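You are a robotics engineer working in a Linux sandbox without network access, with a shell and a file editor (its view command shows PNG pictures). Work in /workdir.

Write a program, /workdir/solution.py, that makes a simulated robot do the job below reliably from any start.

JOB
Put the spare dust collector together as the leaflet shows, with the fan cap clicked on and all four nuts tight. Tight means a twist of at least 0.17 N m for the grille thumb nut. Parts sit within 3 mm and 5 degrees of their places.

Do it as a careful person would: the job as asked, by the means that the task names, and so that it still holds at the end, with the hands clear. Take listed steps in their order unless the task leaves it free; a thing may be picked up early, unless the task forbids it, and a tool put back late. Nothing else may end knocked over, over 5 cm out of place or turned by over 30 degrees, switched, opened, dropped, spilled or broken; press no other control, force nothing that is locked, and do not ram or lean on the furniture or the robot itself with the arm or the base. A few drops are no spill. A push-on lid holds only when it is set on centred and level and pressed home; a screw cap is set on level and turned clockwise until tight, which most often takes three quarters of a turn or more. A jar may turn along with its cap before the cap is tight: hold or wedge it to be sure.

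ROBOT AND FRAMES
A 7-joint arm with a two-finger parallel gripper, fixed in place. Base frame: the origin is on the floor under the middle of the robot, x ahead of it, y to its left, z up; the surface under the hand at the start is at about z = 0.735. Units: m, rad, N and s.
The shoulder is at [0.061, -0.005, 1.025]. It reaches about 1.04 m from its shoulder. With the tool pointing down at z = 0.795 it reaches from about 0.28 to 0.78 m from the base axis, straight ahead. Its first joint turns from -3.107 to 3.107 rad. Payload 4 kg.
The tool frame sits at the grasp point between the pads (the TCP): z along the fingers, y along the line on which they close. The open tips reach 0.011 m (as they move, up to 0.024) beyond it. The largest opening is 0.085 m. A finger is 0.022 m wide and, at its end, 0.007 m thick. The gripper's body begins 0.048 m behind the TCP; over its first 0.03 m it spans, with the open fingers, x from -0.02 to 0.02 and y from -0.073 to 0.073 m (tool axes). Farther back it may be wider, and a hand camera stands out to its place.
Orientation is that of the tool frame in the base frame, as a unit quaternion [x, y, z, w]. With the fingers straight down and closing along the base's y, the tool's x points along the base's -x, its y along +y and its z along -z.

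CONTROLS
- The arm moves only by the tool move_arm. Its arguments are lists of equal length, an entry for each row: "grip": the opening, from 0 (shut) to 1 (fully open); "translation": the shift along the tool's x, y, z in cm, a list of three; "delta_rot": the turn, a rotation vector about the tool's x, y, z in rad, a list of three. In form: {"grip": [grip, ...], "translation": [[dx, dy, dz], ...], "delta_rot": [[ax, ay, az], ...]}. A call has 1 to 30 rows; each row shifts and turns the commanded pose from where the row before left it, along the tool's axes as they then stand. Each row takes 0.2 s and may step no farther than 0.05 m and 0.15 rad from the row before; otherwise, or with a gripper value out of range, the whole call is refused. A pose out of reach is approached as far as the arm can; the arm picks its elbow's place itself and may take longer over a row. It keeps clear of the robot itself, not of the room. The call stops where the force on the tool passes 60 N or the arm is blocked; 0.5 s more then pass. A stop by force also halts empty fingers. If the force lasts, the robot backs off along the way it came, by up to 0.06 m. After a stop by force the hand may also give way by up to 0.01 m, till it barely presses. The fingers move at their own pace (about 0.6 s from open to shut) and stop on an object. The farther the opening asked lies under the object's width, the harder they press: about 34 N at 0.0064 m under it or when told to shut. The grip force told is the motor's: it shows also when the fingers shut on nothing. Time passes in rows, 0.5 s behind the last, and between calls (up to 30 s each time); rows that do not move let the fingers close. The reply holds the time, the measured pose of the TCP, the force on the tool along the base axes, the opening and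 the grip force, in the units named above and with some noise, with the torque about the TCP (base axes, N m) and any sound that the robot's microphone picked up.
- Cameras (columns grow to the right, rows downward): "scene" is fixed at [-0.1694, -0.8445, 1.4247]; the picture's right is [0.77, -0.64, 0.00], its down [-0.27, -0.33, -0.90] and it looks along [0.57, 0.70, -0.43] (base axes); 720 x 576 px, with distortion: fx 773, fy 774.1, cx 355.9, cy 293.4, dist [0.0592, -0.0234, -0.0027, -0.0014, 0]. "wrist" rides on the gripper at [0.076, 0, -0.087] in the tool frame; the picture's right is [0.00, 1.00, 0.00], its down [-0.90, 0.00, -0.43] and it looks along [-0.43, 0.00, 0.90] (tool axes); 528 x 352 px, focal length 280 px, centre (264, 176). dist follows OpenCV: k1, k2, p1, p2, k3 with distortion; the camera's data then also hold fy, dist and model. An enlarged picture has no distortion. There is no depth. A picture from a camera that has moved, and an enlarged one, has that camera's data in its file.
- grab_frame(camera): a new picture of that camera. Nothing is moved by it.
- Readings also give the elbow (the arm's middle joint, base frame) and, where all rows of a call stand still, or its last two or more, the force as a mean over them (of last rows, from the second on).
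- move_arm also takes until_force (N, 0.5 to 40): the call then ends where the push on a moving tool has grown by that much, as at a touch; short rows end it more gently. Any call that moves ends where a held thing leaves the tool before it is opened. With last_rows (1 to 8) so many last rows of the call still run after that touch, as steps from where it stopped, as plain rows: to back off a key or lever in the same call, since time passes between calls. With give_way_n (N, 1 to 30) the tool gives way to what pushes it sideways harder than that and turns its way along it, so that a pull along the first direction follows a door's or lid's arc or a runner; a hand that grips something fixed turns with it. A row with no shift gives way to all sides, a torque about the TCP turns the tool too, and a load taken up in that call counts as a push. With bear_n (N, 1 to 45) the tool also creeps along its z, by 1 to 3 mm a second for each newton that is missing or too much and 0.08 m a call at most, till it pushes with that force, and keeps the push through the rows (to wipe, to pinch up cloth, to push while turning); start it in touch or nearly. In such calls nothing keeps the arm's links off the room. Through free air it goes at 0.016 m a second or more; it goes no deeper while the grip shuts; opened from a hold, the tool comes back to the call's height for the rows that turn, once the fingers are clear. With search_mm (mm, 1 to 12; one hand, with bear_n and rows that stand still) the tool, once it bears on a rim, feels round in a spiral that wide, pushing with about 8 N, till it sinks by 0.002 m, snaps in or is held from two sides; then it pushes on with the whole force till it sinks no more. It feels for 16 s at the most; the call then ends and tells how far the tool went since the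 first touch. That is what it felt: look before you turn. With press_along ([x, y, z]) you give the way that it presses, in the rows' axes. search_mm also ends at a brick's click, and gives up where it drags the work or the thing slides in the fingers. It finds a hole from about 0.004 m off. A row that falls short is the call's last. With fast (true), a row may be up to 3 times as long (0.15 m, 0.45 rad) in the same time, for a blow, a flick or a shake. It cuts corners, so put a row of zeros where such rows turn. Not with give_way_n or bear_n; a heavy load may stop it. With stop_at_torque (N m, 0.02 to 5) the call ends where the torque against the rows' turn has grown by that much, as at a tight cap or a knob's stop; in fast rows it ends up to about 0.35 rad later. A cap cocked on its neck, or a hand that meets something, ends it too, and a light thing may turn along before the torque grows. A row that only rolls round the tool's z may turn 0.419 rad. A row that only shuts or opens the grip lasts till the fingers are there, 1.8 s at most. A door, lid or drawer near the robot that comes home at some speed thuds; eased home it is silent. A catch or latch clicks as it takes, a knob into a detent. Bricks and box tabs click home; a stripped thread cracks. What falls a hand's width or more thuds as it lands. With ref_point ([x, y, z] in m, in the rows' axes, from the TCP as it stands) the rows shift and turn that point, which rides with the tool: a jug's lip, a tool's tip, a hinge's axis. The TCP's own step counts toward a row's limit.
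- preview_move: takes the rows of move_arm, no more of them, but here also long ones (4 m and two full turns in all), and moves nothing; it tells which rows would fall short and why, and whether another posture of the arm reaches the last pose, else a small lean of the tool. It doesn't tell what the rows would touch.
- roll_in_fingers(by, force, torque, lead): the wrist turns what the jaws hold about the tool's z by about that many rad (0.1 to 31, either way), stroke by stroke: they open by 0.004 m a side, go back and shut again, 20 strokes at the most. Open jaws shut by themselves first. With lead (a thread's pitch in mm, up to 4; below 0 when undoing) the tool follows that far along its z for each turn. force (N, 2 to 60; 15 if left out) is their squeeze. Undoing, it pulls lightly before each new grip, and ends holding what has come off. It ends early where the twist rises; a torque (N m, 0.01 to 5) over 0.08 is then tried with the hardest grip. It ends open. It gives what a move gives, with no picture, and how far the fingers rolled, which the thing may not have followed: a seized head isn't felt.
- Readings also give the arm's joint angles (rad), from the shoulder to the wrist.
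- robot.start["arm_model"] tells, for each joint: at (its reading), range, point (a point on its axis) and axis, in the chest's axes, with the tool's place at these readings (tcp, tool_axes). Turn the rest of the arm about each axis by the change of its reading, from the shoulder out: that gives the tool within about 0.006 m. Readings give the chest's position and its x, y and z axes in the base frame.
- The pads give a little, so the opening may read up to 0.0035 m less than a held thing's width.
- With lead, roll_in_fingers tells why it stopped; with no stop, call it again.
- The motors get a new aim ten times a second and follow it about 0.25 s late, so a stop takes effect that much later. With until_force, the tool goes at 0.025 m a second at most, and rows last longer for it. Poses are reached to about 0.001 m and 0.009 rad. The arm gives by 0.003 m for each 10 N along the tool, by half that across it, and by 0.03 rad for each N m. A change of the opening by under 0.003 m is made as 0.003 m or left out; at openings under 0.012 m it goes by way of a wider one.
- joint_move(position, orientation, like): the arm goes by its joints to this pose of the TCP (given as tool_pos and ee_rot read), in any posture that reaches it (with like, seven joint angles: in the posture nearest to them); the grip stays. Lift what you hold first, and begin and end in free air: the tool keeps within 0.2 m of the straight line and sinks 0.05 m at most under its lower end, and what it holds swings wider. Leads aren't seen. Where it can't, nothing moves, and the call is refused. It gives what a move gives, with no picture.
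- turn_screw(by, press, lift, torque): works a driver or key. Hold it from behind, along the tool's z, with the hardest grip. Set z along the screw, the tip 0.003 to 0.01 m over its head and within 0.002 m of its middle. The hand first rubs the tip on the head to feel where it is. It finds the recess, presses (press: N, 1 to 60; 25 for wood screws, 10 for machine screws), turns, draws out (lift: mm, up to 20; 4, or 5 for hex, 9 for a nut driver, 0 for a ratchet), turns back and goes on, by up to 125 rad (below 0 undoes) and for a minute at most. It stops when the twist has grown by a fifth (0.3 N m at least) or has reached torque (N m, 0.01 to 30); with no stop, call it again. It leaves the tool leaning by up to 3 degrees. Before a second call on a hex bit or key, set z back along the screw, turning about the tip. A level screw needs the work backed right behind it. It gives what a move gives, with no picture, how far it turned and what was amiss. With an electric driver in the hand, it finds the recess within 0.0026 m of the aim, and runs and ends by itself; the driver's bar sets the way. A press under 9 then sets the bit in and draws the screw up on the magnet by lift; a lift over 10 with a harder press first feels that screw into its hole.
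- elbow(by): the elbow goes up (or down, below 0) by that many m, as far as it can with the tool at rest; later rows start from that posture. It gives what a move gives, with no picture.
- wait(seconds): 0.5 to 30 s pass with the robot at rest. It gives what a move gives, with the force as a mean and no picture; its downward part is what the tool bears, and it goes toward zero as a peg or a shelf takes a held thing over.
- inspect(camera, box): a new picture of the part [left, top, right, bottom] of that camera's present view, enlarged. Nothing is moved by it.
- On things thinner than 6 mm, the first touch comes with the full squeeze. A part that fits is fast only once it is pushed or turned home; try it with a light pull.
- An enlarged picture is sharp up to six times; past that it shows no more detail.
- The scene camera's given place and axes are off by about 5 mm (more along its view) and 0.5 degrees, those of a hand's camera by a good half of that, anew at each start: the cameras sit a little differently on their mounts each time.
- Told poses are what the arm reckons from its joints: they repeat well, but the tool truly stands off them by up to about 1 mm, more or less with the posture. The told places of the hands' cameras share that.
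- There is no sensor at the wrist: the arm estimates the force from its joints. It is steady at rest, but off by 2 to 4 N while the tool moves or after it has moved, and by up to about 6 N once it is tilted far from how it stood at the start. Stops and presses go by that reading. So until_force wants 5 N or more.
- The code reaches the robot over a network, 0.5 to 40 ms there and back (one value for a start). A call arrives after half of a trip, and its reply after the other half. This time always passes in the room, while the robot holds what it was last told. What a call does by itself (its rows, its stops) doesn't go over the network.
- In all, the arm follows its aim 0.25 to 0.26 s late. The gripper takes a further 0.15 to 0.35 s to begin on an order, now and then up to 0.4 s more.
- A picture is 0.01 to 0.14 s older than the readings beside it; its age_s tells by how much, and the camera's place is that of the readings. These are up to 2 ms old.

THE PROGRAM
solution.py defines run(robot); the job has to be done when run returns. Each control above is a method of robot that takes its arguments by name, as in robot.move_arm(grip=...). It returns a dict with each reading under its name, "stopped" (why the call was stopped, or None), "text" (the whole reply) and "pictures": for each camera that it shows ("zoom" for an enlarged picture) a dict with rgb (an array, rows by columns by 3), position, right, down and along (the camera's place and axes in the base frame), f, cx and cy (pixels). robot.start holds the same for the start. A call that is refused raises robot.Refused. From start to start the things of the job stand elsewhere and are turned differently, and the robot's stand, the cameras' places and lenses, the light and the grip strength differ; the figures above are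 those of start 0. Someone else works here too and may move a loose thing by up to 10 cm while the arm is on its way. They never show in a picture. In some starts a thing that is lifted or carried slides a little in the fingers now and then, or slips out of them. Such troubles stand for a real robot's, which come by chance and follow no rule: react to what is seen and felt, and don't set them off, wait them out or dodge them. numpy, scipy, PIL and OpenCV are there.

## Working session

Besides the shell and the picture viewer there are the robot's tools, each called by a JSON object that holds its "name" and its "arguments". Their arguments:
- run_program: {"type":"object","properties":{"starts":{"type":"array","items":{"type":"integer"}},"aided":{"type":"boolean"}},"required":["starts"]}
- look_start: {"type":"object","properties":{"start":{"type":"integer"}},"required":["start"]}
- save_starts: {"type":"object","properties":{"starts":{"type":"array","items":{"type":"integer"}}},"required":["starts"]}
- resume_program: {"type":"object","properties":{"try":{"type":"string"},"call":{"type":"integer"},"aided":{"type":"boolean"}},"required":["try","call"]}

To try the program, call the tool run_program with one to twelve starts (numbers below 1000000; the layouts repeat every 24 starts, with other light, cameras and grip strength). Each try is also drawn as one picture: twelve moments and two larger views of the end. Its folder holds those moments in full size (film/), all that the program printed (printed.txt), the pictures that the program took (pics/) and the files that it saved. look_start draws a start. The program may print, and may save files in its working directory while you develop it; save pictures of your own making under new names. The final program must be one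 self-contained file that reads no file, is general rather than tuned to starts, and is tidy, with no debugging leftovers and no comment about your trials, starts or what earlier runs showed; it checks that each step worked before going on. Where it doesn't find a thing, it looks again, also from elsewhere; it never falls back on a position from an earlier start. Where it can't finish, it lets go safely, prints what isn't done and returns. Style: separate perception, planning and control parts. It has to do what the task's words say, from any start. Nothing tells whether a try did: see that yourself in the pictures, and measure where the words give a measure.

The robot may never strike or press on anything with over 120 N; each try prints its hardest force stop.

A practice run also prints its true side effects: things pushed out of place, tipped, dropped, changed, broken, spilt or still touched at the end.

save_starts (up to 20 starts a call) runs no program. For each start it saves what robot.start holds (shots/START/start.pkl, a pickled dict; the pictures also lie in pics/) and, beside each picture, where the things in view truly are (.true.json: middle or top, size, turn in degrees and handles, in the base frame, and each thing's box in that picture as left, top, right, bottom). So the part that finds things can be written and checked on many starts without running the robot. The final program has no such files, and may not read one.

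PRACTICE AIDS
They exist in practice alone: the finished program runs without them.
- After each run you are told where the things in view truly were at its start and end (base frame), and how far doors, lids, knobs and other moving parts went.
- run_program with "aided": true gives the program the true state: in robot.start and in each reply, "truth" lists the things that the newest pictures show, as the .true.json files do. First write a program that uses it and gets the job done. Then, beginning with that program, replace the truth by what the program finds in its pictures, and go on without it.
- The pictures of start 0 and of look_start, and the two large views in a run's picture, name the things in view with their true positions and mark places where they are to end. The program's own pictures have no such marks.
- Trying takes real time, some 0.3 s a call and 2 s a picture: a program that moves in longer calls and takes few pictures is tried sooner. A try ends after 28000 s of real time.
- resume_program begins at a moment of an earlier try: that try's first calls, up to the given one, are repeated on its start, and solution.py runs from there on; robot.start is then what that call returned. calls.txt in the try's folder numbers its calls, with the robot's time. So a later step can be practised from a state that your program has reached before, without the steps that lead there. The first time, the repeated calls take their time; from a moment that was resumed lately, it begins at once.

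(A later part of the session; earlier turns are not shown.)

```bash
cd /workdir && cat src/d_fit.py src/e_part.py src/f_find.py
```

```text
# =============================================================================
# Perception
# =============================================================================

DIRECTIONS = 8


def sample(image, pixels):
    """Bilinear values of an image at an array of (column, row) points."""
    pixels = np.asarray(pixels, np.float32)
    grid = pixels.reshape(len(pixels), -1, 2)
    values = cv2.remap(image, grid, None, cv2.INTER_LINEAR, borderMode=cv2.BORDER_REPLICATE)
    return values.reshape(pixels.shape[:-1] + image.shape[2:])


def gradients(image, blur):
    smooth = cv2.GaussianBlur(image, (0, 0), blur)
    return (cv2.Scharr(smooth, cv2.CV_32F, 1, 0, scale=1 / 32),
            cv2.Scharr(smooth, cv2.CV_32F, 0, 1, scale=1 / 32))


def direction_bins(normals):
    angles = np.arctan2(normals[..., 1], normals[..., 0])
    return np.round(angles / math.pi * DIRECTIONS).astype(int) % DIRECTIONS


def edge_distances(gx, gy, floor):
    """For each direction, the distance of every pixel from the nearest edge that faces that way."""
    xx, yy, xy = (gx * gx).mean(2), (gy * gy).mean(2), (gx * gy).mean(2)
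    angle = 0.5 * np.arctan2(2 * xy, xx - yy)
    strength = np.sqrt(xx + yy) * 16
    edges = cv2.Canny((strength * np.cos(angle)).astype(np.int16),
                      (strength * np.sin(angle)).astype(np.int16),
                      16 * floor, 26 * floor, L2gradient=True) > 0
    maps = []
    for k in range(DIRECTIONS):
        facing = np.abs(wrap(angle - k * math.pi / DIRECTIONS, math.pi)) < math.pi / DIRECTIONS
        maps.append(cv2.distanceTransform((~(edges & facing)).astype(np.uint8), cv2.DIST_L2, 3))
    return np.minimum(maps, 99.0)


def camera_pose(picture):
    axes = np.array([picture["right"], picture["down"], picture["along"]]).T
    return Pose(picture["position"], Rotation.from_matrix(axes).as_matrix())


class View:
    """An enlarged picture of the hand camera, with the tool pose and opening it was taken at.

    `seat` is the told place of the camera on the tool and `mount` its true offset from there.
    """

    def __init__(self, picture, mount, width, seat=CAMERA):
        self.image = np.asarray(picture["rgb"], np.float32)
        self.size = np.array(self.image.shape[1::-1])
        self.f = picture["f"]
        self.centre = np.array([picture["cx"], picture["cy"]]) - 0.5
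        self.told = camera_pose(picture)
        self.camera = self.told @ mount
        self.tool = self.told @ seat.inverse()
        self.fingers = finger_blocks(width)
        self.gx, self.gy = gradients(self.image, 0.8)
        grain = float(np.percentile(np.sqrt((self.gx ** 2 + self.gy ** 2).mean(2)), 30))
        self.floor = min(max(1.6, 3.0 * grain), 4.5)
        self.distances = edge_distances(self.gx, self.gy, self.floor)
        self.white = float(np.percentile(self.image.mean(2), 92))

    def project(self, points):
        local = self.camera.inverse()(points)
        return self.centre + self.f * local[..., :2] / np.maximum(local[..., 2:], 1e-3)

    def rays(self, pixels):
        local = (np.asarray(pixels) - self.centre) / self.f
        return unit(np.concatenate([local, np.ones_like(local[..., :1])], -1)) @ self.camera.R.T

    def colours(self, points):
        return sample(self.image, self.project(points))

    def shows(self, points, others=(), border=3):
        """Which points lie in the picture, clear of the fingers and of the other parts."""
        pixels = self.project(points)
        seen = ((pixels > border) & (pixels < self.size - 1 - border)).all(1)
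        local = self.tool.inverse()
        for block in self.fingers:
            seen &= ~block.hides(local(points), local(self.camera.p), 1.0 * MM)
        for kind, pose in others:
            local = pose.inverse()
            lifted = points + 1.5 * MM * unit(self.camera.p - points)
            seen &= ~kind.hides(local(lifted), local(self.camera.p), 0.4 * MM)
        return seen

    def motion(self, points, about):
        """Pixel motion of points for each shift along, and turn about, the base axes (n, 2, 6)."""
        local = self.camera.inverse()(points)
        slope = np.zeros((len(points), 2, 3))
        slope[:, 0, 0] = slope[:, 1, 1] = 1
        slope[:, :, 2] = -local[:, :2] / local[:, 2:]
        slope = slope * (self.f / local[:, 2])[:, None, None] @ self.camera.R.T
        return np.concatenate([slope, np.cross((points - about)[:, None], slope)], axis=2)

    def nearest_edges(self, pixels, normals, reach):
        """Offset along each normal to the best edge within reach, and whether there is one."""
        steps = np.arange(-math.ceil(reach) - 1, math.ceil(reach) + 1.1, 0.5)
        line = pixels[:, None] + steps[None, :, None] * normals[:, None]
        tangents = normals[:, ::-1] * (-1, 1)
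        gx, gy = (np.mean([sample(g, line + k * tangents[:, None]) for k in (-1.2, 0, 1.2)], axis=0)
                  for g in (self.gx, self.gy))
        nx, ny = normals[:, 0, None, None], normals[:, 1, None, None]
        across = np.sqrt(((gx * nx + gy * ny) ** 2).mean(2))
        along = np.sqrt(((gy * nx - gx * ny) ** 2).mean(2))
        middle = across[:, 1:-1]
        peak = ((middle >= across[:, 2:]) & (middle > across[:, :-2]) & (middle > self.floor)
                & (along[:, 1:-1] < 0.6 * middle))
        merit = peak * np.sqrt(np.minimum(middle, 25)) * np.exp(-(steps[1:-1] / reach) ** 2 * 1.5)
        best, rows = merit.argmax(1) + 1, np.arange(len(pixels))
        before, here, after = (across[rows, best + k] for k in (-1, 0, 1))
        offsets = steps[best] + 0.25 * (before - after) / np.minimum(before - 2 * here + after, -1e-6)
        found = (merit.max(1) > 0) & (np.abs(offsets) <= reach)
        return np.where(found, offsets, 0.0), found


def spread(shift, angles, axes=None):
    """Covariance of a pose from deviations (mm and degrees) along the given axes."""
    deviations = np.r_[np.broadcast_to(shift, 3) * MM, np.radians(np.broadcast_to(angles, 3))]
    frame = np.kron(np.eye(2), np.eye(3) if axes is None else axes)
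    return frame @ np.diag(deviations ** 2) @ frame.T


def nudged(kind, pose, change):
    """The pose after a shift and a turn about the part's middle."""
    return pose.turned(change[3:], pose(kind.middle)).shifted(change[:3])


def change_between(kind, start, end):
    return np.r_[end(kind.middle) - start(kind.middle), turn_of(end.R @ start.R.T)]


class Match:
    """A model laid on one picture: its pose, how much of it was found and how firmly."""

    def __init__(self, pose, support=0.0, share=0.0, information=None, covariance=None):
        self.pose, self.support, self.share = pose, support, share
        self.information, self.covariance = information, covariance


def model_edges(kind, pose, view, others):
    """Edge points of a model that the view should show, their pixels, normals and share of all."""
    rows = kind.visible_edges(pose.inverse()(view.camera.p))
    points = pose(rows[:, :3])
    pixels = view.project(points)
    tangents = view.project(points + 1e-4 * rows[:, 3:6] @ pose.R.T) - pixels
    seen = view.shows(points, others) if len(points) else np.zeros(0, bool)
    normals = unit(tangents[:, ::-1] * (-1, 1))
    return points[seen], pixels[seen], normals[seen], seen.sum() / max(len(seen), 1)


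def coarse_change(view, pixels, normals, motion, covariance):
    """The change of pose, within the covariance, that best lays the points on the picture's edges."""
    random = np.random.default_rng(0)
    chosen = random.permutation(len(pixels))[:220]
    pixels, bins = pixels[chosen], direction_bins(normals[chosen])
    root = np.linalg.cholesky(covariance + 1e-14 * np.eye(6))
    motion = motion[chosen] @ root
    extent = math.sqrt((motion ** 2).sum((1, 2)).mean())
    if extent < 1.5:
        return np.zeros(6)
    motion = motion.reshape(-1, 6).astype(np.float32)
    trials, scale = random.normal(size=(2500, 6)) * 1.2, 1.0
    trials[0] = 0
    while True:
        tolerance = max(1.5, 0.3 * scale * extent)
        moved = (trials.astype(np.float32) @ motion.T).reshape(len(trials), -1, 2) + pixels + 0.5
        columns = np.clip(moved[..., 0].astype(int), 0, view.size[0] - 1)
        rows = np.clip(moved[..., 1].astype(int), 0, view.size[1] - 1)
        merit = np.maximum(0, 1 - view.distances[bins, rows, columns] / (1.5 * tolerance)).mean(1)
        best = trials[np.argsort(0.002 * (trials ** 2).sum(1) - merit)[:25]]
        if scale * extent < 2.0:
            return root @ best[0]
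        scale *= 0.5
        trials = np.repeat(best, 32, axis=0) + random.normal(size=(800, 6)) * scale * 0.7
        trials[:25] = best


def match(kind, view, guess, covariance, others=()):
    """Lay a model on a picture, starting from a guess of the given covariance."""
    pose = guess
    points, pixels, normals, share = model_edges(kind, pose, view, others)
    if len(points) < 12:
        return Match(guess)
    pose = nudged(kind, pose, coarse_change(
        view, pixels, normals, view.motion(points, pose(kind.middle)), covariance))
    prior = np.linalg.inv(covariance + 1e-14 * np.eye(6))
    pixel_size = norm(pose(kind.middle) - view.camera.p) / view.f
    noise = math.hypot(0.3, 0.05 * MM / pixel_size)
    for reach in (9, 6, 4):
        points, pixels, normals, share = model_edges(kind, pose, view, others)
        if len(points) < 12:
            return Match(guess)
        local = pose.inverse()(points)
        for _ in range(3):
            points = pose(local)
            offsets, found = view.nearest_edges(view.project(points), normals, reach * noise + 0.5)
            slope = np.einsum("ni,nij->nj", normals, view.motion(points, pose(kind.middle)))
            weights = found / (1 + (offsets / (0.4 * reach * noise)) ** 2)
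            weights *= min(1.0, 30 / len(points)) / noise ** 2
            information = slope.T @ (slope * weights[:, None])
            pull = slope.T @ (offsets * weights) - prior @ change_between(kind, guess, pose)
            pose = nudged(kind, pose, np.linalg.solve(information + prior, pull))
    support = float((found & (np.abs(offsets) < 3 * noise)).mean())
    return Match(pose, support, share, information, np.linalg.inv(information + prior))


class Part:
    """A part with its estimated pose and the covariance of that estimate."""

    def __init__(self, kind, pose, covariance):
        self.kind, self.pose, self.covariance = kind, pose, covariance
        self.fitted = False

    @property
    def middle(self):
        return self.pose(self.kind.middle)

    @property
    def fallen(self):
        return self.pose.tilt > (0.8 if self.kind.wide else 0.3)

    def carry(self, motion):
        frame = np.kron(np.eye(2), motion.R)
        self.pose, self.covariance = motion @ self.pose, frame @ self.covariance @ frame.T

    def noise(self, found, view):
        """Covariance of a match, with what a single picture gets wrong about depth and tilt."""
        ray = self.middle - view.camera.p
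        size = max(self.kind.radius, self.kind.height / 4)
        depth = math.hypot(0.25, 0.08 * norm(ray) / size)
        return found.covariance + spread((0.15, 0.15, depth), math.hypot(0.1, 0.015 / size),
                                         turn_between(UP, unit(ray)))

    def surprise(self, found, view):
        """How many deviations a match lies from the estimate."""
        change = change_between(self.kind, self.pose, found.pose)
        return math.sqrt(change @ np.linalg.solve(self.covariance + self.noise(found, view), change))

    def fuse(self, found, view):
        gain = self.covariance @ np.linalg.inv(self.covariance + self.noise(found, view))
        self.pose = nudged(self.kind, self.pose, gain @ change_between(self.kind, self.pose, found.pose))
        self.covariance = (np.eye(6) - gain) @ self.covariance
        self.covariance = (self.covariance + self.covariance.T) / 2


def calibrate(housing, sightings):
    """The camera's offset on its mount and the housing's pose, from views and their matches."""
    seen = [(view.told, view.camera.inverse() @ found.pose,
             np.linalg.cholesky(np.linalg.inv(found.covariance + spread(0.25, 0.04))).T)
            for view, found in sightings]

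    def poses(values):
        return Pose(values[:3], turn(values[3:6])), nudged(HOUSING, housing, values[6:])

    def residuals(values):
        mount, pose = poses(values)
        misfits = [weight @ change_between(HOUSING, pose, told @ mount @ local)
                   for told, local, weight in seen]
        return np.r_[np.concatenate(misfits), values[:3] / (4 * MM), values[3:6] / 0.006,
                     (pose.p[2] - TABLE) / (0.4 * MM), pose.R[:2, 2] / 0.002]

    return poses(least_squares(residuals, np.zeros(12), x_scale=1e-3, loss="soft_l1", f_scale=2).x)


def ground_point(view, pixel, height):
    ray = view.rays(pixel)
    return view.camera.p + ray * (height - view.camera.p[2]) / min(ray[2], -0.5)


def proposals(kind, view, ground, limit, tilt=(0.0, 0.0)):
    """Scores and poses, best first, at which the upper edges of a kind, so tilted, fit the picture."""
    attitude = kind.lying(tilt)
    rows = kind.visible_edges(attitude.inverse()((0.0, 0.0, 0.4)))
    rows = np.c_[attitude(rows[:, :3]), rows[:, 3:6] @ attitude.R.T]
    face, span = (np.median(rows[:, 2]), 12 * MM) if any(tilt) else (kind.face, 6 * MM)
    rows = rows[np.abs(rows[:, 2] - face) < span]
    rows = rows[np.random.default_rng(0).permutation(len(rows))[:72]]
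    radius = np.hypot(rows[:, 0], rows[:, 1]).max() if any(tilt) else kind.radius

    height = ground + face
    centre = ground_point(view, view.size / 2, height)
    plane = Pose(centre, yawed(math.atan2(view.camera.R[1, 0], view.camera.R[0, 0])) @ np.diag([1, -1, -1]))
    pixel = norm(centre - view.camera.p) / view.f
    cell = max(pixel, min(radius / 20, 2.5 * MM))
    outline = plane.inverse()([ground_point(view, view.size * corner, height)
                               for corner in ((0, 0), (1, 0), (1, 1), (0, 1))])[:, :2]
    pad = math.ceil(radius / cell) + 1
    low = np.maximum(outline.min(0), -0.35) - pad * cell
    size = ((np.minimum(outline.max(0), 0.35) + pad * cell - low) / cell).astype(int)
    grid = np.stack([*np.meshgrid(*(low[k] + cell * np.arange(size[k]) for k in (0, 1))),
                     np.zeros(size[::-1])], -1)
    pixels = view.project(plane(grid)).astype(np.float32)
    nearness = []
    for distances in view.distances:
        near = np.exp(-(distances * pixel / (1.3 * cell)) ** 2).astype(np.float32)
        near -= 0.6 * cv2.blur(near, (int(12 * cell / pixel),) * 2)
        nearness.append(cv2.remap(near, pixels, None, cv2.INTER_LINEAR, borderValue=0.2))

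    yaws = np.arange(0, math.tau if any(tilt) else max(kind.period, 1e-3), 2 * cell / radius)
    best = np.full(size[::-1] - 2 * pad, -np.inf, np.float32)
    best_yaw = np.zeros_like(best)
    for yaw in yaws:
        rotation = (plane.R.T @ yawed(yaw))[:2]
        offsets = pad + np.round(rows[:, :3] @ rotation.T / cell).astype(int)
        score = np.zeros_like(best)
        for (x, y), k in zip(offsets, direction_bins((rows[:, 3:6] @ rotation.T)[:, ::-1] * (-1, 1))):
            score += nearness[k][y:y + best.shape[0], x:x + best.shape[1]]
        best_yaw[score > best] = yaw
        best = np.maximum(best, score)
    best /= len(rows)
    poses = []
    while len(poses) < limit and best.max() > 0.33:
        y, x = np.unravel_index(best.argmax(), best.shape)
        place = Pose.flat(*plane(grid[y + pad, x + pad])[:2], ground, best_yaw[y, x])
        poses.append((best[y, x], place @ attitude))
        cv2.circle(best, (int(x), int(y)), int(0.7 * kind.half.min() / cell), 0, -1)
    return poses


TONES = {"dark": lambda r, g, b: r + g + b < 2.0,
         "light": lambda r, g, b: r + g + b > 2.2,
         "red": lambda r, g, b: r > 1.15 * max(g, b) and r > 0.7,
         "teal": lambda r, g, b: g > 1.08 * r}


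def has_tones(kind, pose, view, others=()):
    """Whether a part is in view and has its tones wherever the others leave it free."""
    on_side = abs(pose.R[2, 2]) < 0.85
    for tone, points in ({kind.body: kind.core} if on_side else kind.tones).items():
        points = pose(points)
        free = points[view.shows(points, others)]
        if not view.shows(points).any():
            return False
        if tone and len(free) and not TONES[tone](*np.median(view.colours(free), axis=0) / view.white):
            return False
    return True


def way_up(kind, pose, view, others):
    """Over 0 if hollows, or the lack of them, show that the pose has the right side up; else under 0."""
    eye, votes = unit(pose.inverse()(view.camera.p)), []
    height, sign = (0.0, 1) if eye[2] < 0 else (kind.height, -1)
    for *hollow, limit in kind.hollows:
        inside, around = (pose(points * MM + height * UP) for points in hollow)
        if abs(eye[2]) > 0.25 and view.shows(np.vstack([inside, around]), others).all():
            shade = np.percentile(view.colours(inside)[:, 0], 30) / np.median(view.colours(around)[:, 0])
            votes.append(sign * np.clip((limit - shade) / 0.18, -1, 1) * abs(eye[2]))
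    return np.mean(votes) if votes else 0.0


class Sighting(Part):
    """Something in a picture that may be a part."""

    def __init__(self, kind, found, view):
        super().__init__(kind, found.pose, found.covariance + spread(1, 0.5))
        self.merit = found.support + 0.3 * found.share
        self.eye = view.camera.p

    def clashes(self, part):
        """Whether it lies in a part's place, or behind that part."""
        local = part.pose.inverse()
        points = local(self.pose(self.kind.skin * (0.8, 0.8, 1))) - part.kind.middle
        points = points[np.abs(points[:, 2]) < part.kind.height / 2 + 20 * MM, :2]
        corner = min(part.kind.half.min(), part.kind.blocks[0].radius)
        inside = ((Block.depth(points, part.kind.half, corner) < 0)
                  & (np.hypot(points[:, 0], points[:, 1]) < part.kind.radius))
        face = local(self.pose([(0, 0, self.kind.face)]))
        return inside.any() or part.kind.hides(face, local(self.eye), 0.0).any()


def resting(kind, shift, height=2.5):
    """Covariance of a part that lies on the table, a tray or, if it is wide, partly on a rim."""
    tilt = 2.0 if kind.radius > 40 * MM else 0.4
    return spread((shift, shift, height), (tilt, tilt, 4))


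def sightings(kind, view, tilt=UPRIGHT):
    """All in a picture that has the edges and the tones of a kind of part, so tilted."""
    ground, *doubts = {HOUSING: (0, 4, 8), GRILLE: (7, 2, 5)}.get(kind, (2, 2, 2.5))
    least = {CAP: 0.87, REST: 0.8, MOTOR: 0.65}.get(kind, 0.57) if tilt == UPRIGHT else 0.72
    limit = kind.count + (6 if kind.radius < 0.02 else 2)
    poses = [pose for _, pose in proposals(kind, view, TABLE + ground * MM, limit, tilt)]
    if kind in (FRAME, GRILLE):
        poses += [pose @ Pose(R=yawed(kind.period / 2)) for pose in poses]
    matches = [match(kind, view, pose, resting(kind, *doubts)) for pose in poses]
    return [Sighting(kind, found, view) for found in matches
            if found.support > least and found.share > 0.4 and has_tones(kind, found.pose, view)]


def tilts_of(kind):
    """The tilts at which a part that has fallen is looked for: lying flat, or leaning on something."""
    steps = (0.16, 0.38, 0.62) if kind.wide else (0.3, 0.6) if kind.radius > 0.04 else (0.35, 0.75, 1.15)
    ways = 4 if kind is GRILLE else 2 if kind.period == math.pi else 1
    axes = ((1, 0), (0, 1), (-1, 0), (0, -1))[:ways]
    leaning = [(x * step, y * step) for x, y in axes for step in steps]
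    if kind is MOTOR:
        leaning += [tuple(step * yawed(roll)[:2, 0]) for roll in (-0.5, 0.5) for step in (0.6, 1.2, 1.8, 2.3)]
    elif kind is FAN:
        leaning += [(0.9, 0.0), (1.2, 0.0)]
    return [tilt for tilt in kind.tilts if tilt != FLIPPED] + leaning


def settled(part, others, gap=5 * MM):
    """Whether a part rests on the table, on a tray or on the others, without reaching into them."""
    skin, tray = part.pose(part.kind.skin), (12 if part.kind.radius > 30 * MM else 3) * MM
    gaps = np.min([skin[:, 2] - TABLE] + [kind.distance(pose.inverse()(skin)) for kind, pose in others], 0)
    touches = [part.kind.distance((part.pose.inverse() @ pose)(kind.skin)).min() for kind, pose in others]
    return min([gaps.min() - tray, *touches]) < gap and (gaps < -4 * MM).mean() < 0.05


def agreed(kind, pose, covariance, views, others):
    """A model laid on several views in turn: how well they show its edges (0 to 1), and the part."""
    part = Part(kind, pose, covariance)
    for view in views:
        found = match(kind, view, part.pose, part.covariance + spread(0.5, 0.5), others)
        if found.support > 0.35:
            part.fuse(found, view)
        elif view is views[0]:
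            return 0.0, part
    checks = [match(kind, view, part.pose, spread(0.4, 0.5), others) for view in views]
    return (sum(found.support * found.share for found in checks)
            / sum(0.3 + 0.7 * found.share for found in checks)), part


def suspects(kind, views, others):
    """Up to four places, best first, where the views show what may be a part, however it lies."""
    top = max([TABLE + 3 * MM] + [pose((0, 0, other.height))[2] for other, pose in others])
    guesses = [guess for ground in np.arange(TABLE + 2 * MM, top, 14 * MM) for tilt in tilts_of(kind)
               for guess in proposals(kind, views[0], ground, 3 + kind.count, tilt)]
    tried, fits, chosen = [], [], []
    for _, pose in sorted(guesses, key=lambda guess: -guess[0]):
        offsets = [pose.inverse() @ other for other in tried]
        if (len(tried) < 60 and not any(norm(off.p) < 5 * MM and off.tilt < 0.2 for off in offsets)
                and views[0].shows(pose(kind.skin), others).mean() > 0.3
                and has_tones(kind, pose, views[0], others)
                and settled(Part(kind, pose, None), others, 14 * MM)):
            tried.append(pose)
            fits.append(agreed(kind, pose, spread((2, 2, 7), (7, 7, 5)), views, others))
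    for merit, part in sorted(fits, key=lambda fit: -fit[0]):
        if (merit > 0.48 and settled(part, others, 12 * MM)
                and all(norm(part.middle - other.middle) > 12 * MM for other in chosen)):
            chosen.append(part)
    return chosen[:4]


def likeliest(kind, pose, views, others):
    """The merit and the part that views agree on near a pose: either way up, flat rather than leaning."""
    fits = []
    for guess in [pose, kind.upturned(pose)] if FLIPPED in kind.tilts else [pose]:
        merit, part = agreed(kind, guess, spread((3, 3, 4), (5, 5, 4)), views, others)
        fits.append((merit, part))
        like, lying = kind.steady(part.pose)
        off = like @ lying.inverse()
        if off.tilt < 0.45:
            level = Pose.flat(*part.middle[:2], TABLE + 2 * MM, off.yaw) @ lying
            merit, part = agreed(kind, level, spread((1.5, 1.5, 2.5), (0.4, 0.4, 4)), views, others)
            fits.append((merit + 0.04, part))

    def rank(fit):
        votes = sum(way_up(kind, fit[1].pose, view, others) for view in views)
        return fit[0] + 0.1 * votes - 0.004 * fit[1].pose.tilt

    merit, part = max(((merit - 0.25 * (not settled(part, others)), part) for merit, part in fits), key=rank)
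    part.pose = kind.steady(part.pose)[0]
    return merit, part


def wall_sign(wall, view):
    """+1 if the wall on a housing pose's -y side bears the switch, -1 if it has vents, else 0."""
    row = wall(np.array([(x, -80, 32) for x in np.arange(-50, 50, 0.5)]) * MM)
    switch = wall(np.array([(x, -80, z) for x in (54, 56, 58) for z in (30, 33, 36)]) * MM)
    facing = -unit(view.camera.p - switch[0]) @ wall.R[:, 1]
    if facing < 0.13 or not view.shows(np.vstack([row, switch])).all():
        return 0
    colours = view.colours(row)
    red, green, _ = np.median(view.colours(switch), axis=0) / colours.mean(0)
    grey = colours.mean(1)
    stripes = abs(np.exp(2j * math.pi * np.arange(len(grey)) / 15.5) @ (grey / grey.mean() - 1)) / len(grey)
    return int(red > 1.3 * green) - int(stripes > 0.025)


def stereo_points(left, right):
    """Points in space that two views both show."""
    features = [cv2.SIFT_create().detectAndCompute(view.image.mean(2).astype(np.uint8), None)
                for view in (left, right)]
    if min(len(keys) for keys, _ in features) < 10:
        return np.zeros((0, 3))
    pairs = cv2.BFMatcher().knnMatch(features[0][1], features[1][1], k=2)
    pixels = np.array([(features[0][0][best.queryIdx].pt, features[1][0][best.trainIdx].pt)
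                       for best, other in pairs if best.distance < 0.7 * other.distance]).reshape(-1, 2, 2)
    first, second = left.rays(pixels[:, 0]), right.rays(pixels[:, 1])
    base, normal = right.camera.p - left.camera.p, np.cross(first, second)
    depth = (np.cross(base, second) * normal).sum(1) / np.maximum((normal ** 2).sum(1), 1e-9)
    good = (np.abs(unit(normal) @ base) < 3 * MM) & (depth > 0.1) & (depth < 0.7)
    return (left.camera.p + first * depth[:, None])[good]


def leaflet_stand(points):
    """A block round the leaning board on which most of the points lie, or None."""
    points, board = points[points[:, 2] > TABLE + 15 * MM], []
    random = np.random.default_rng(0)
    for _ in range(400 if len(points) > 30 else 0):
        a, b, c = random.choice(points, 3, replace=False)
        normal = unit(np.cross(b - a, c - a))
        near = points[np.abs((points - a) @ normal) < 4 * MM]
        if 0.15 < abs(normal[2]) < 0.8 and len(near) > len(board):
            board = near
    if len(board) < 30:
        return None
    board = board[(np.linalg.norm(board[:, None] - board, axis=2) < 40 * MM).sum(1) > 3]
    middle = board.mean(0)
    normal = np.linalg.svd(board - middle)[2][2]
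    normal *= np.sign(normal[2])
    across = unit(np.cross(UP, normal))
    slope = np.cross(normal, across)
    foot = Pose(middle - slope * (middle[2] - TABLE) / slope[2], np.c_[across, slope, normal])
    span = foot.inverse()(board)[:, 0] / MM
    low, high = min(span.min() - 35, span.max() - 400), max(span.max() + 35, span.min() + 400)
    return Block(((high - low) / 2, 175), 0, (-60, 2), place=foot @ Pose(((low + high) / 2 * MM, 0.17, 0)))


class Ground:
    """A map of the table: 0 where it was seen smooth, 1 at edges such as a tray's rim, 2 unseen.

    `rims` rises to 1 on long straight runs of edges, `bumps` counts how often the fingers have met
    something at each place, and `known` lists points that are known to lie over the table.
    """

    CELL, CORNER, NEAREST = 2 * MM, np.array([0.0, -1.0]), 0.28

    def __init__(self):
        self.map = np.full((1000, 550), 2, np.uint8)
        self.rims, self.bumps = np.zeros((2, *self.map.shape), np.float32)
        self.known = []

    def forget(self):
        self.map[:] = 2

    def cells(self, points):
        cells = np.round((np.asarray(points)[..., :2] - self.CORNER) / self.CELL).astype(int)
        cells = np.clip(cells, 0, np.array(self.map.shape[::-1]) - 1)
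        return cells[..., 1], cells[..., 0]

    def add(self, view):
        edges = (view.distances.min(0) < 2.5).astype(np.uint8)
        edges[-12:] = 2
        lens = np.array([[view.f, 0, view.centre[0]], [0, view.f, view.centre[1]], [0, 0, 1]])
        plane = view.camera.inverse() @ Pose(np.r_[self.CORNER, TABLE + 7 * MM])
        seen = cv2.warpPerspective(edges, lens @ np.c_[plane.R[:, :2] * self.CELL, plane.p],
                                   self.map.shape[::-1], flags=cv2.INTER_NEAREST | cv2.WARP_INVERSE_MAP,
                                   borderValue=2)
        self.map = np.minimum(self.map, seen)

    def find_rims(self):
        """Tell rims and rails from the edges that a small part and its shadow make."""
        edges, ridges = (self.map == 1).astype(np.float32), np.zeros_like(self.rims)
        grid = np.stack(np.mgrid[-50:51, -50:51], -1) * self.CELL / MM
        for angle in np.arange(0, math.pi, 0.1):
            offsets = grid @ yawed(angle)[:2, :2]
            line, band = (np.exp(-((offsets / (60, width)) ** 2).sum(-1)) for width in (7, 24))
            ridges = np.maximum(ridges, cv2.filter2D(edges, -1, line / line.sum() - band / band.sum()))
        self.rims = 4 * ridges ** 2 * cv2.dilate(edges, np.ones((3, 3)))

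    def spans(self, point, margin=0.0):
        """Whether a point lies among the known ones, if there are any, or before them within reach."""
        if not self.known:
            return True
        low, high = np.r_[self.NEAREST, np.min(self.known, 0)[1:]], np.max(self.known, 0)
        return bool(((low - margin < point) & (point < high + margin))[:2].all())

    def roughness(self, points):
        return float(self.map[self.cells(points)].mean())

    def hazard(self, points, weight):
        """A cost for fingertips at the points: for rims and edges, by that weight, and for earlier bumps."""
        cells = self.cells(points)
        seen = self.rims[cells].max() + 0.25 * self.map[cells].mean()
        return float(weight * seen + self.bumps[cells].mean())

    def mark(self, points):
        """Note that something was met at these places."""
        self.bumps[self.cells(points)] += 1
```

```bash
cd /workdir && cat src/l_observer.py src/m_hand.py
```

```text
# Camera distance, spin, and the arcs' radii, span and spacing, for a first and a closer search.
SURVEYS = ((0.42, 1.57, (0.53, 0.80), 0.85, 0.17), (0.32, -1.57, (0.40, 0.62, 0.84), 1.15, 0.15))


class Observer:
    """Brings the hand camera to things and keeps the scene's estimates up to date."""

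    def __init__(self, arm, scene):
        self.arm, self.reach, self.scene = arm, arm.reach, scene

    def match(self, part, view, search):
        others = [(other.kind, other.pose) for other in self.scene.near(part.middle, 0.13, [part])]
        return match(part.kind, view, part.pose, search, others)

    def sight(self, part, search, margin=8 * MM):
        """Take a picture of a part from where the camera is and lay its model on it."""
        view = self.arm.picture(part.pose(part.kind.skin), margin)
        return self.match(part, view, search), view

    def look_at(self, point, distance, spins=None, look=-UP):
        if spins is None:
            spin = self.reach.lean_and_spin(self.arm.aim)[1]
            spins = sorted((0.0, -1.3, 1.3, -2.3, 2.3), key=lambda other: abs(other - spin))
        tool = viewpoint(self.scene, self.reach, point, distance, spins, look)
        if tool is not None:
            self.arm.travel(tool)
        return tool is not None

    def others(self, point, distance):
        return [(part.kind, part.pose) for part in self.scene.near(point, distance)]

    def examine(self, part):
        """Look closely, from three sides, at what may be a part. Returns the merit and the part."""
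        kind, others, views = part.kind, self.others(part.middle, 0.12), []
        way = 0.4 * yawed(self.reach.bearing(part.middle))[:, 1]
        if kind.hollows and abs(part.pose.R[2, 2]) < 0.5:
            way = 0.8 * part.pose.R[:, 2] * (1, 1, 0)
        for side in (0, 1, -1):
            if self.look_at(part.middle, 0.2 + kind.radius, look=unit(side * way - UP)):
                views.append(self.arm.picture(part.pose(kind.skin), 12 * MM))
                if side == 0:
                    merit, part = agreed(kind, part.pose, spread((3, 3, 4), (4, 4, 4)), views, others)
                    if merit < 0.4 or not has_tones(kind, part.pose, views[0], others):
                        return 0.0, part
                    if kind is HOUSING:  # further views would not agree before the camera is calibrated
                        return merit, part
        return likeliest(kind, part.pose, views, others) if views else (0.0, part)

    def adopt(self, parts):
        """Add the one of these that a close look shows best to the scene. Returns whether one is real."""
        best, least = None, 0.58
        for part in parts:
            merit, part = self.examine(part)
            if merit > least:
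                best, least = part, merit
            if merit > 0.8:
                break
        if best is not None:
            self.scene.add(best)
        return best is not None

    def trace(self, kind, point, guesses):
        """Look for a part near a point, first at the guessed poses. Returns whether it is found."""
        high = any(part.fitted for part in self.scene.near(point, 0.05))
        point = np.r_[point[:2], TABLE + (40 if high else 10) * MM]
        across = yawed(self.reach.bearing(point))[:, 1]
        views = [self.arm.picture([point], 85 * MM + kind.radius) for slant in (0.0, 0.3, -0.3)
                 if self.look_at(point, 0.3 + kind.radius, look=unit(slant * across - UP))]
        parts = [Part(kind, pose, spread(3, 4)) for pose in guesses]
        return self.adopt(parts + (suspects(kind, views, self.others(point, 0.17)) if views else []))

    def search(self, kinds, points, distance, spins, thorough):
        """Look at the points for missing parts of these kinds. Returns whether all are found.

        A thorough search looks at all points and for upright parts; another ends at its find.
        """
        def wanted():
            return [kind for kind in self.scene.missing() if kind in kinds]

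        seen = []
        for point in points:
            if (thorough or wanted()) and self.look_at(point, distance, spins):
                view = self.arm.picture()
                self.scene.ground.add(view)
                seen += [one for kind in wanted() for tilt in kind.tilts[:1 if thorough else None]
                         if tilt != FLIPPED for one in sightings(kind, view, tilt)
                         if self.scene.ground.spans(one.middle, 0.15)]
                while not thorough and (chosen := self.scene.pick_out(seen)):
                    seen.remove(chosen[0])
                    self.adopt(chosen[:1])
        for part in self.scene.pick_out(seen):
            self.scene.add(part)
        return not wanted()

    def survey(self, kinds, near=None):
        """Search the whole table, or outward from a point, and then more closely."""
        for distance, spin, *arcs in SURVEYS:
            points = [point for point in survey_points(self.scene, self.reach, *arcs)
                      if self.scene.ground.spans(point, 0.12)]
            if near is not None:
                points = [np.r_[near[:2], TABLE], *sorted(points, key=lambda point: norm(point - near))]
            if self.search(kinds, points, distance, (spin, -spin), thorough=near is None):
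                return True
        return False

    def map_ground(self, points):
        for point in points:
            if self.look_at(point, 0.42, (1.57, -1.57)):
                self.scene.ground.add(self.arm.picture())

    def find_stand(self, housing):
        """Measure the leaflet's stand, which leans behind the housing, from pairs of views."""
        for offset in (0.0, 0.3, -0.3):
            views = []
            for side in (-0.05, 0.05):
                bearing = self.reach.bearing(housing.middle) + offset + side
                point = self.reach.point(bearing, self.reach.radius(housing.middle) + 0.25, TABLE + 0.13)
                if self.look_at(point, 0.44, (0.0,), unit(0.62 * yawed(bearing)[:, 0] - UP)):
                    views.append(self.arm.picture([point], 0.22))
            if len(views) == 2:
                self.scene.stand = leaflet_stand(stereo_points(*views))
                if self.scene.stand is not None:
                    return

    def study(self, housing):
        """Go round the housing to calibrate the camera and to tell the wall with the switch."""
        seen, signs = [], np.zeros(4)
        for slant in (0.55, 0.8):
            outward = [housing.pose.yaw + (k - 1) * math.pi / 2 for k in range(4)]
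            sides = [wrap(angle - self.reach.bearing(housing.middle)) for angle in outward]
            spin = self.reach.lean_and_spin(self.arm.aim)[1]
            for k in np.argsort(np.array(sides) * -math.copysign(1, spin)):
                look = -math.sin(slant) * yawed(outward[k])[:, 0] - math.cos(slant) * UP
                if self.look_at(housing.middle, 0.33, [np.clip(sides[k], -2.3, 2.3)], look):
                    found, view = self.sight(housing, spread(5, 1.5), 15 * MM)
                    found = match(HOUSING, view, found.pose, spread(2, 1))
                    if found.support > 0.6:
                        seen.append((view, found))
                        signs += [wall_sign(wall, view) for wall in HOUSING.alike(found.pose)]
            if len(seen) >= 3 and (signs.max() > 0 or (signs < 0).sum() == 3):
                self.arm.mount, pose = calibrate(housing.pose, seen)
                housing.pose = HOUSING.alike(pose)[signs.argmax()]
                return
        raise Setback("the housing does not show well enough")

    def move_assembly(self, base, before):
        """Move all that is fitted along with one of its parts."""
        motion = base.pose @ before.inverse()
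        for part in self.scene.parts:
            if part.fitted and part is not base:
                part.carry(motion)

    def follow_assembly(self, base, anew=True):
        """Measure a fitted part, and so the whole assembly. Returns whether it showed."""
        if anew:
            base.covariance = spread((3, 3, 0.5), (0.15, 0.15, 2))
        before = base.pose
        found, view = self.sight(base, spread((3, 3, 1.5), (0.5, 0.5, 2)), 5 * MM)
        if found.support < 0.55 or found.share < 0.015:
            return False
        base.fuse(found, view)
        self.move_assembly(base, before)
        return True

    def seek_assembly(self):
        """Find the assembly, which may have moved, by its topmost wide part. Returns whether it showed."""
        top = [part for kind in (HOUSING, FRAME, GRILLE) for part in self.scene.of_kind(kind, True)][-1]
        before = top.pose
        for spin in (1.3, -1.3, 0.0):
            if not self.look_at(top.middle, 0.4, [spin]):
                continue
            view = self.arm.picture(top.pose(top.kind.skin), 0.1)
            inside = [(part.kind, before.inverse() @ part.pose) for part in self.scene.parts
                      if part.fitted and part is not top]
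            guesses = [Pose(pose.p, yawed(before.yaw + wrap(pose.yaw - before.yaw, math.pi / 2)))
                       for _, pose in proposals(top.kind, view, before.p[2], 3)]
            found = max((match(top.kind, view, guess, spread((2, 2, 1), (0.3, 0.3, 3)),
                               [(kind, guess @ pose) for kind, pose in inside])
                         for guess in [before, *guesses]), key=lambda found: found.support)
            if found.support > 0.6 and found.share > 0.2:
                top.pose = Pose.flat(*found.pose.p[:2], before.p[2], found.pose.yaw)
                self.move_assembly(top, before)
                return True
        return False


STROKE_SPIN = 2.6
SIDEWAYS_STIFFNESS = 3.0 / MM


class Hand:
    """Takes parts, carries them, sets them down and turns nuts."""

    def __init__(self, arm, scene, observer):
        self.arm, self.reach, self.scene, self.observer = arm, arm.reach, scene, observer
        self.held = self.grasp = self.anchor = self.origin = None

    def sync(self, tool):
        """Move the held part along with the tool."""
        if self.held is not None:
            self.held.carry(tool @ self.anchor.inverse())
            self.anchor = tool

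    def holds(self):
        """Whether something keeps the fingers from closing as far as they were told to."""
        return self.held is not None and self.arm.squeeze > 5 and self.arm.width > self.arm.opening + 0.6 * MM

    def tool_for(self, place):
        """The tool pose that puts the held part at a place."""
        return place @ self.held.pose.inverse() @ self.anchor

    def approach(self, part, grasp):
        """Come over a part and measure it from as nearly above as keeps it in view."""
        tool = hovering(part.pose @ grasp.tool, grasp.opening)
        ahead = np.interp(grasp.pitch, (-0.6, 0.0, 0.6, 1.0), (0.0, 0.7, 0.7, 0.0))
        above = self.reach.drawn_in(tool.shifted(ahead * (part.middle - tool(CAMERA.p)) * (1, 1, 0)))
        others = self.scene.near(above.p, 0.15)
        if min(self.scene.clearance(above.toward(tool, share), grasp.opening, others)
               for share in (0.0, 0.3, 0.6)) < 10 * MM:
            above = self.reach.drawn_in(above.raised(TRAVEL_HEIGHT + 25 * MM - above.p[2]))
        self.arm.travel(above)
        part.covariance = resting(part.kind, 3)
        found, view = self.observer.sight(part, part.covariance)
        if found.support < 0.6:
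            raise Setback(f"the {part.kind.name} is not where it was")
        part.fuse(found, view)

    def take(self, part, grasp):
        self.arm.opening = grasp.opening
        height = TRAVEL_HEIGHT + 30 * MM
        if not part.fallen:
            self.approach(part, grasp)
            height = self.arm.aim.p[2]
        tool = part.pose @ grasp.tool
        over = hovering(tool, grasp.opening)
        self.arm.travel(over, max(over.p[2], height))
        if not self.arm.follow([tool], 5 * MM, until_force=7):
            self.scene.ground.mark(footprints(tool, grasp.opening))
            raise Setback(f"the fingers met something beside the {part.kind.name}")
        found, view = self.observer.sight(part, part.covariance + resting(part.kind, 2, 1))
        if found.support < 0.45:
            raise Setback(f"the {part.kind.name} is not between the fingers")
        part.fuse(found, view)
        self.held, self.grasp, self.anchor, self.origin = part, grasp, view.tool, tool
        miss = (part.pose @ grasp.tool).p - view.tool.p
        if norm(miss) > 1.2 * MM:
            self.origin = tool.shifted(miss)
            self.arm.follow([self.origin], 2 * MM, until_force=7)
            self.anchor = self.arm.pose
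        self.arm.set_opening(grasp.grip.width - grasp.grip.squeeze)
        self.arm.snapped = False
        self.centre_held()
        if not self.holds() or self.arm.width > grasp.grip.width + 3 * MM + 10 * MM * abs(grasp.skew):
            self.let_go()
            self.scene.ground.mark(footprints(tool, grasp.opening))
            raise Setback(f"the fingers do not close on the {part.kind.name}")

    def centre_held(self):
        """The pads have pushed the part to their middle and squared it up."""
        part, tool = self.held, self.anchor
        pinch = part.pose(self.grasp.pinch)
        across = part.pose.R @ self.grasp.square.R[:, 1]
        part.pose = part.pose.turned(turn_of(turn_between(across, tool.R[:, 1])), pinch)
        part.pose = part.pose.shifted(tool.R[:, 1] * ((tool.p - pinch) @ tool.R[:, 1]))
        loose = 1 + 20 * abs(self.grasp.skew)
        part.covariance = part.covariance + loose ** 2 * spread((0.25, 0.4, 0.25), (0.4, 0.6, 0.6), tool.R)

    def lift(self):
        self.arm.follow([self.arm.aim.raised(20 * MM)], 8 * MM)
        self.check_held()

    def check_held(self):
        """Look at the part in the fingers and take note of how it sits there."""
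        part = self.held
        self.sync(self.arm.pose)
        view = self.arm.picture(part.pose(part.kind.skin), 8 * MM)
        self.sync(view.tool)
        for scale in (1, 2.5):
            slide = scale ** 2 * spread((2.5, 0.7, 3.5), (1.5, 5, 2), view.tool.R)
            found = self.observer.match(part, view, part.covariance + slide)
            if found.support > 0.6:
                break
        if found.support < 0.45 or not self.holds():
            raise Setback(f"the {part.kind.name} has left the fingers")
        if part.surprise(found, view) > 3.5:
            part.covariance = part.covariance + slide
        part.fuse(found, view)

    def carry(self, place):
        """Bring the held part to a place, low over the other things so that a fall would be short."""
        kind = self.held.kind
        hanging = self.anchor.p[2] - self.held.pose(kind.skin)[:, 2].min()
        height = HOVER_HEIGHT + 8 * MM + 0.15 * kind.radius + hanging
        try:
            self.arm.travel(self.tool_for(place), height, self.held)
        finally:
            self.sync(self.arm.pose)

    def move(self, place):
        """Bring the held part straight to a place nearby."""
        arrived = self.arm.follow([self.reach.drawn_in(self.tool_for(place))], 15 * MM, 0.08)
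        self.sync(self.arm.pose)
        if not arrived:
            raise Setback(f"the {self.held.kind.name} was stopped on its way")

    def lower(self, place, marks, force=7):
        """Go down to a place, slowly past the marked heights. Returns the height that is left."""
        target = self.tool_for(place)
        height, poses = self.arm.aim.p[2] - target.p[2], []
        while height > -1.5 * MM:
            slow = any(-4 * MM < height - mark < 7 * MM for mark in marks)
            height = max(height - (1.5 if slow else 5) * MM, -1.5 * MM)
            poses.append(target.raised(height))
        self.arm.follow(poses, until_force=force)
        self.sync(self.arm.pose)
        return self.arm.pose.p[2] - target.p[2]

    def feel_for(self, place):
        """Feel round for the seat on whose rim the held part stands. Returns the height that is left."""
        self.arm.rest(3, bear_n=8, search_mm=3, press_along=(-self.arm.aim.R[2]).tolist())
        self.sync(self.arm.pose)
        return self.held.pose.p[2] - place.p[2]

    def let_go(self, back=0.0):
        """Open the fingers and leave, first backward by so much if the part is to topple."""
        self.arm.set_opening(max(self.grasp.grip.width, self.arm.width) + 6 * MM)
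        self.held = None
        if back:
            out = slid_out(self.arm.aim)
            self.arm.follow([self.reach.drawn_in(pose) for pose in (out, out @ Pose((0, 0, -back)))], 10 * MM)
        self.rise(60 * MM)

    def rise(self, height):
        self.arm.follow([self.reach.drawn_in(self.arm.aim.raised(share * height))
                         for share in (0.15, 0.35, 0.65, 1.0)])

    def put_back(self):
        """Set what the fingers may still hold down where it was taken."""
        if self.holds():
            self.carry((self.origin @ self.anchor.inverse() @ self.held.pose).raised(30 * MM))
            self.arm.follow([self.origin], 2 * MM, until_force=7)
            self.sync(self.arm.pose)
            self.let_go()
        self.held = None

    def press(self, point):
        """Push on a point with the shut fingertips, harder and harder until something snaps."""
        spin = self.reach.lean_and_spin(self.arm.aim)[1]
        tool = self.reach.upright(point + tip_reach(0) * UP, np.clip(spin, -2.3, 2.3))
        self.arm.travel(tool.raised(60 * MM), tool.p[2] + 60 * MM)
        self.arm.set_opening(0)
        self.arm.follow([tool.raised(10 * MM)])
        self.arm.rest(3)
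        unloaded = self.arm.force
        self.arm.follow([tool.raised(-5 * MM)], MM, until_force=7)
        self.arm.rest(3)
        for _ in range(14):
            push = self.arm.force - unloaded
            if self.arm.snapped or self.arm.stopped or push[2] > 49:
                break
            step = np.r_[push[:2] / SIDEWAYS_STIFFNESS, -(5 if push[2] < 35 else 2.5) * MM]
            self.arm.rows([self.arm.aim.shifted(step * share) for share in (0.5, 1, 1, 1)], free=False)
        self.arm.follow([tool.raised(15 * MM)], 10 * MM)
        self.rise(60 * MM)

    def roll(self, angle, swing=0.41):
        """Turn the tool about its own axis, clockwise from above for an angle over 0."""
        count = math.ceil(abs(angle) / swing)
        if not self.arm.rows([self.arm.aim @ Pose(R=yawed(angle * (k + 1) / count)) for k in range(count)]):
            raise Setback("the hand was stopped in its turn")

    def straddle(self, stud):
        """Come down with open fingers round the nut on a stud."""
        self.arm.opening = 36 * MM
        self.arm.travel(self.reach.drawn_in(screwing_pose(self.reach, stud, STROKE_SPIN, 25 * MM)))

    def run_down(self, stud, strokes):
        """Turn a nut with a light grip, which slips once the nut is down."""
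        if not self.arm.follow([screwing_pose(self.reach, stud, STROKE_SPIN, MM)], 4 * MM, until_force=7):
            raise Setback("the fingers met something beside the nut")
        for _ in range(strokes):
            self.arm.set_opening(21.5 * MM)
            self.arm.follow([screwing_pose(self.reach, stud, STROKE_SPIN)])
            self.roll(2 * STROKE_SPIN)
            self.arm.set_opening(32 * MM)
            self.arm.follow([screwing_pose(self.reach, stud, -STROKE_SPIN, MM)])
            self.roll(-2 * STROKE_SPIN)

    def tighten(self, stud, torque):
        """Give a nut a last twist with the hardest grip. Returns whether that met the torque."""
        self.arm.follow([screwing_pose(self.reach, stud, STROKE_SPIN)])
        self.arm.set_opening(0)
        self.roll(0.4, 0.1)
        self.arm.set_opening(32 * MM)
        self.arm.order("roll_in_fingers", by=0.6, torque=torque, lead=1.0)
        self.arm.opening = 36 * MM
        return "rose to the torque" in self.arm.text
```

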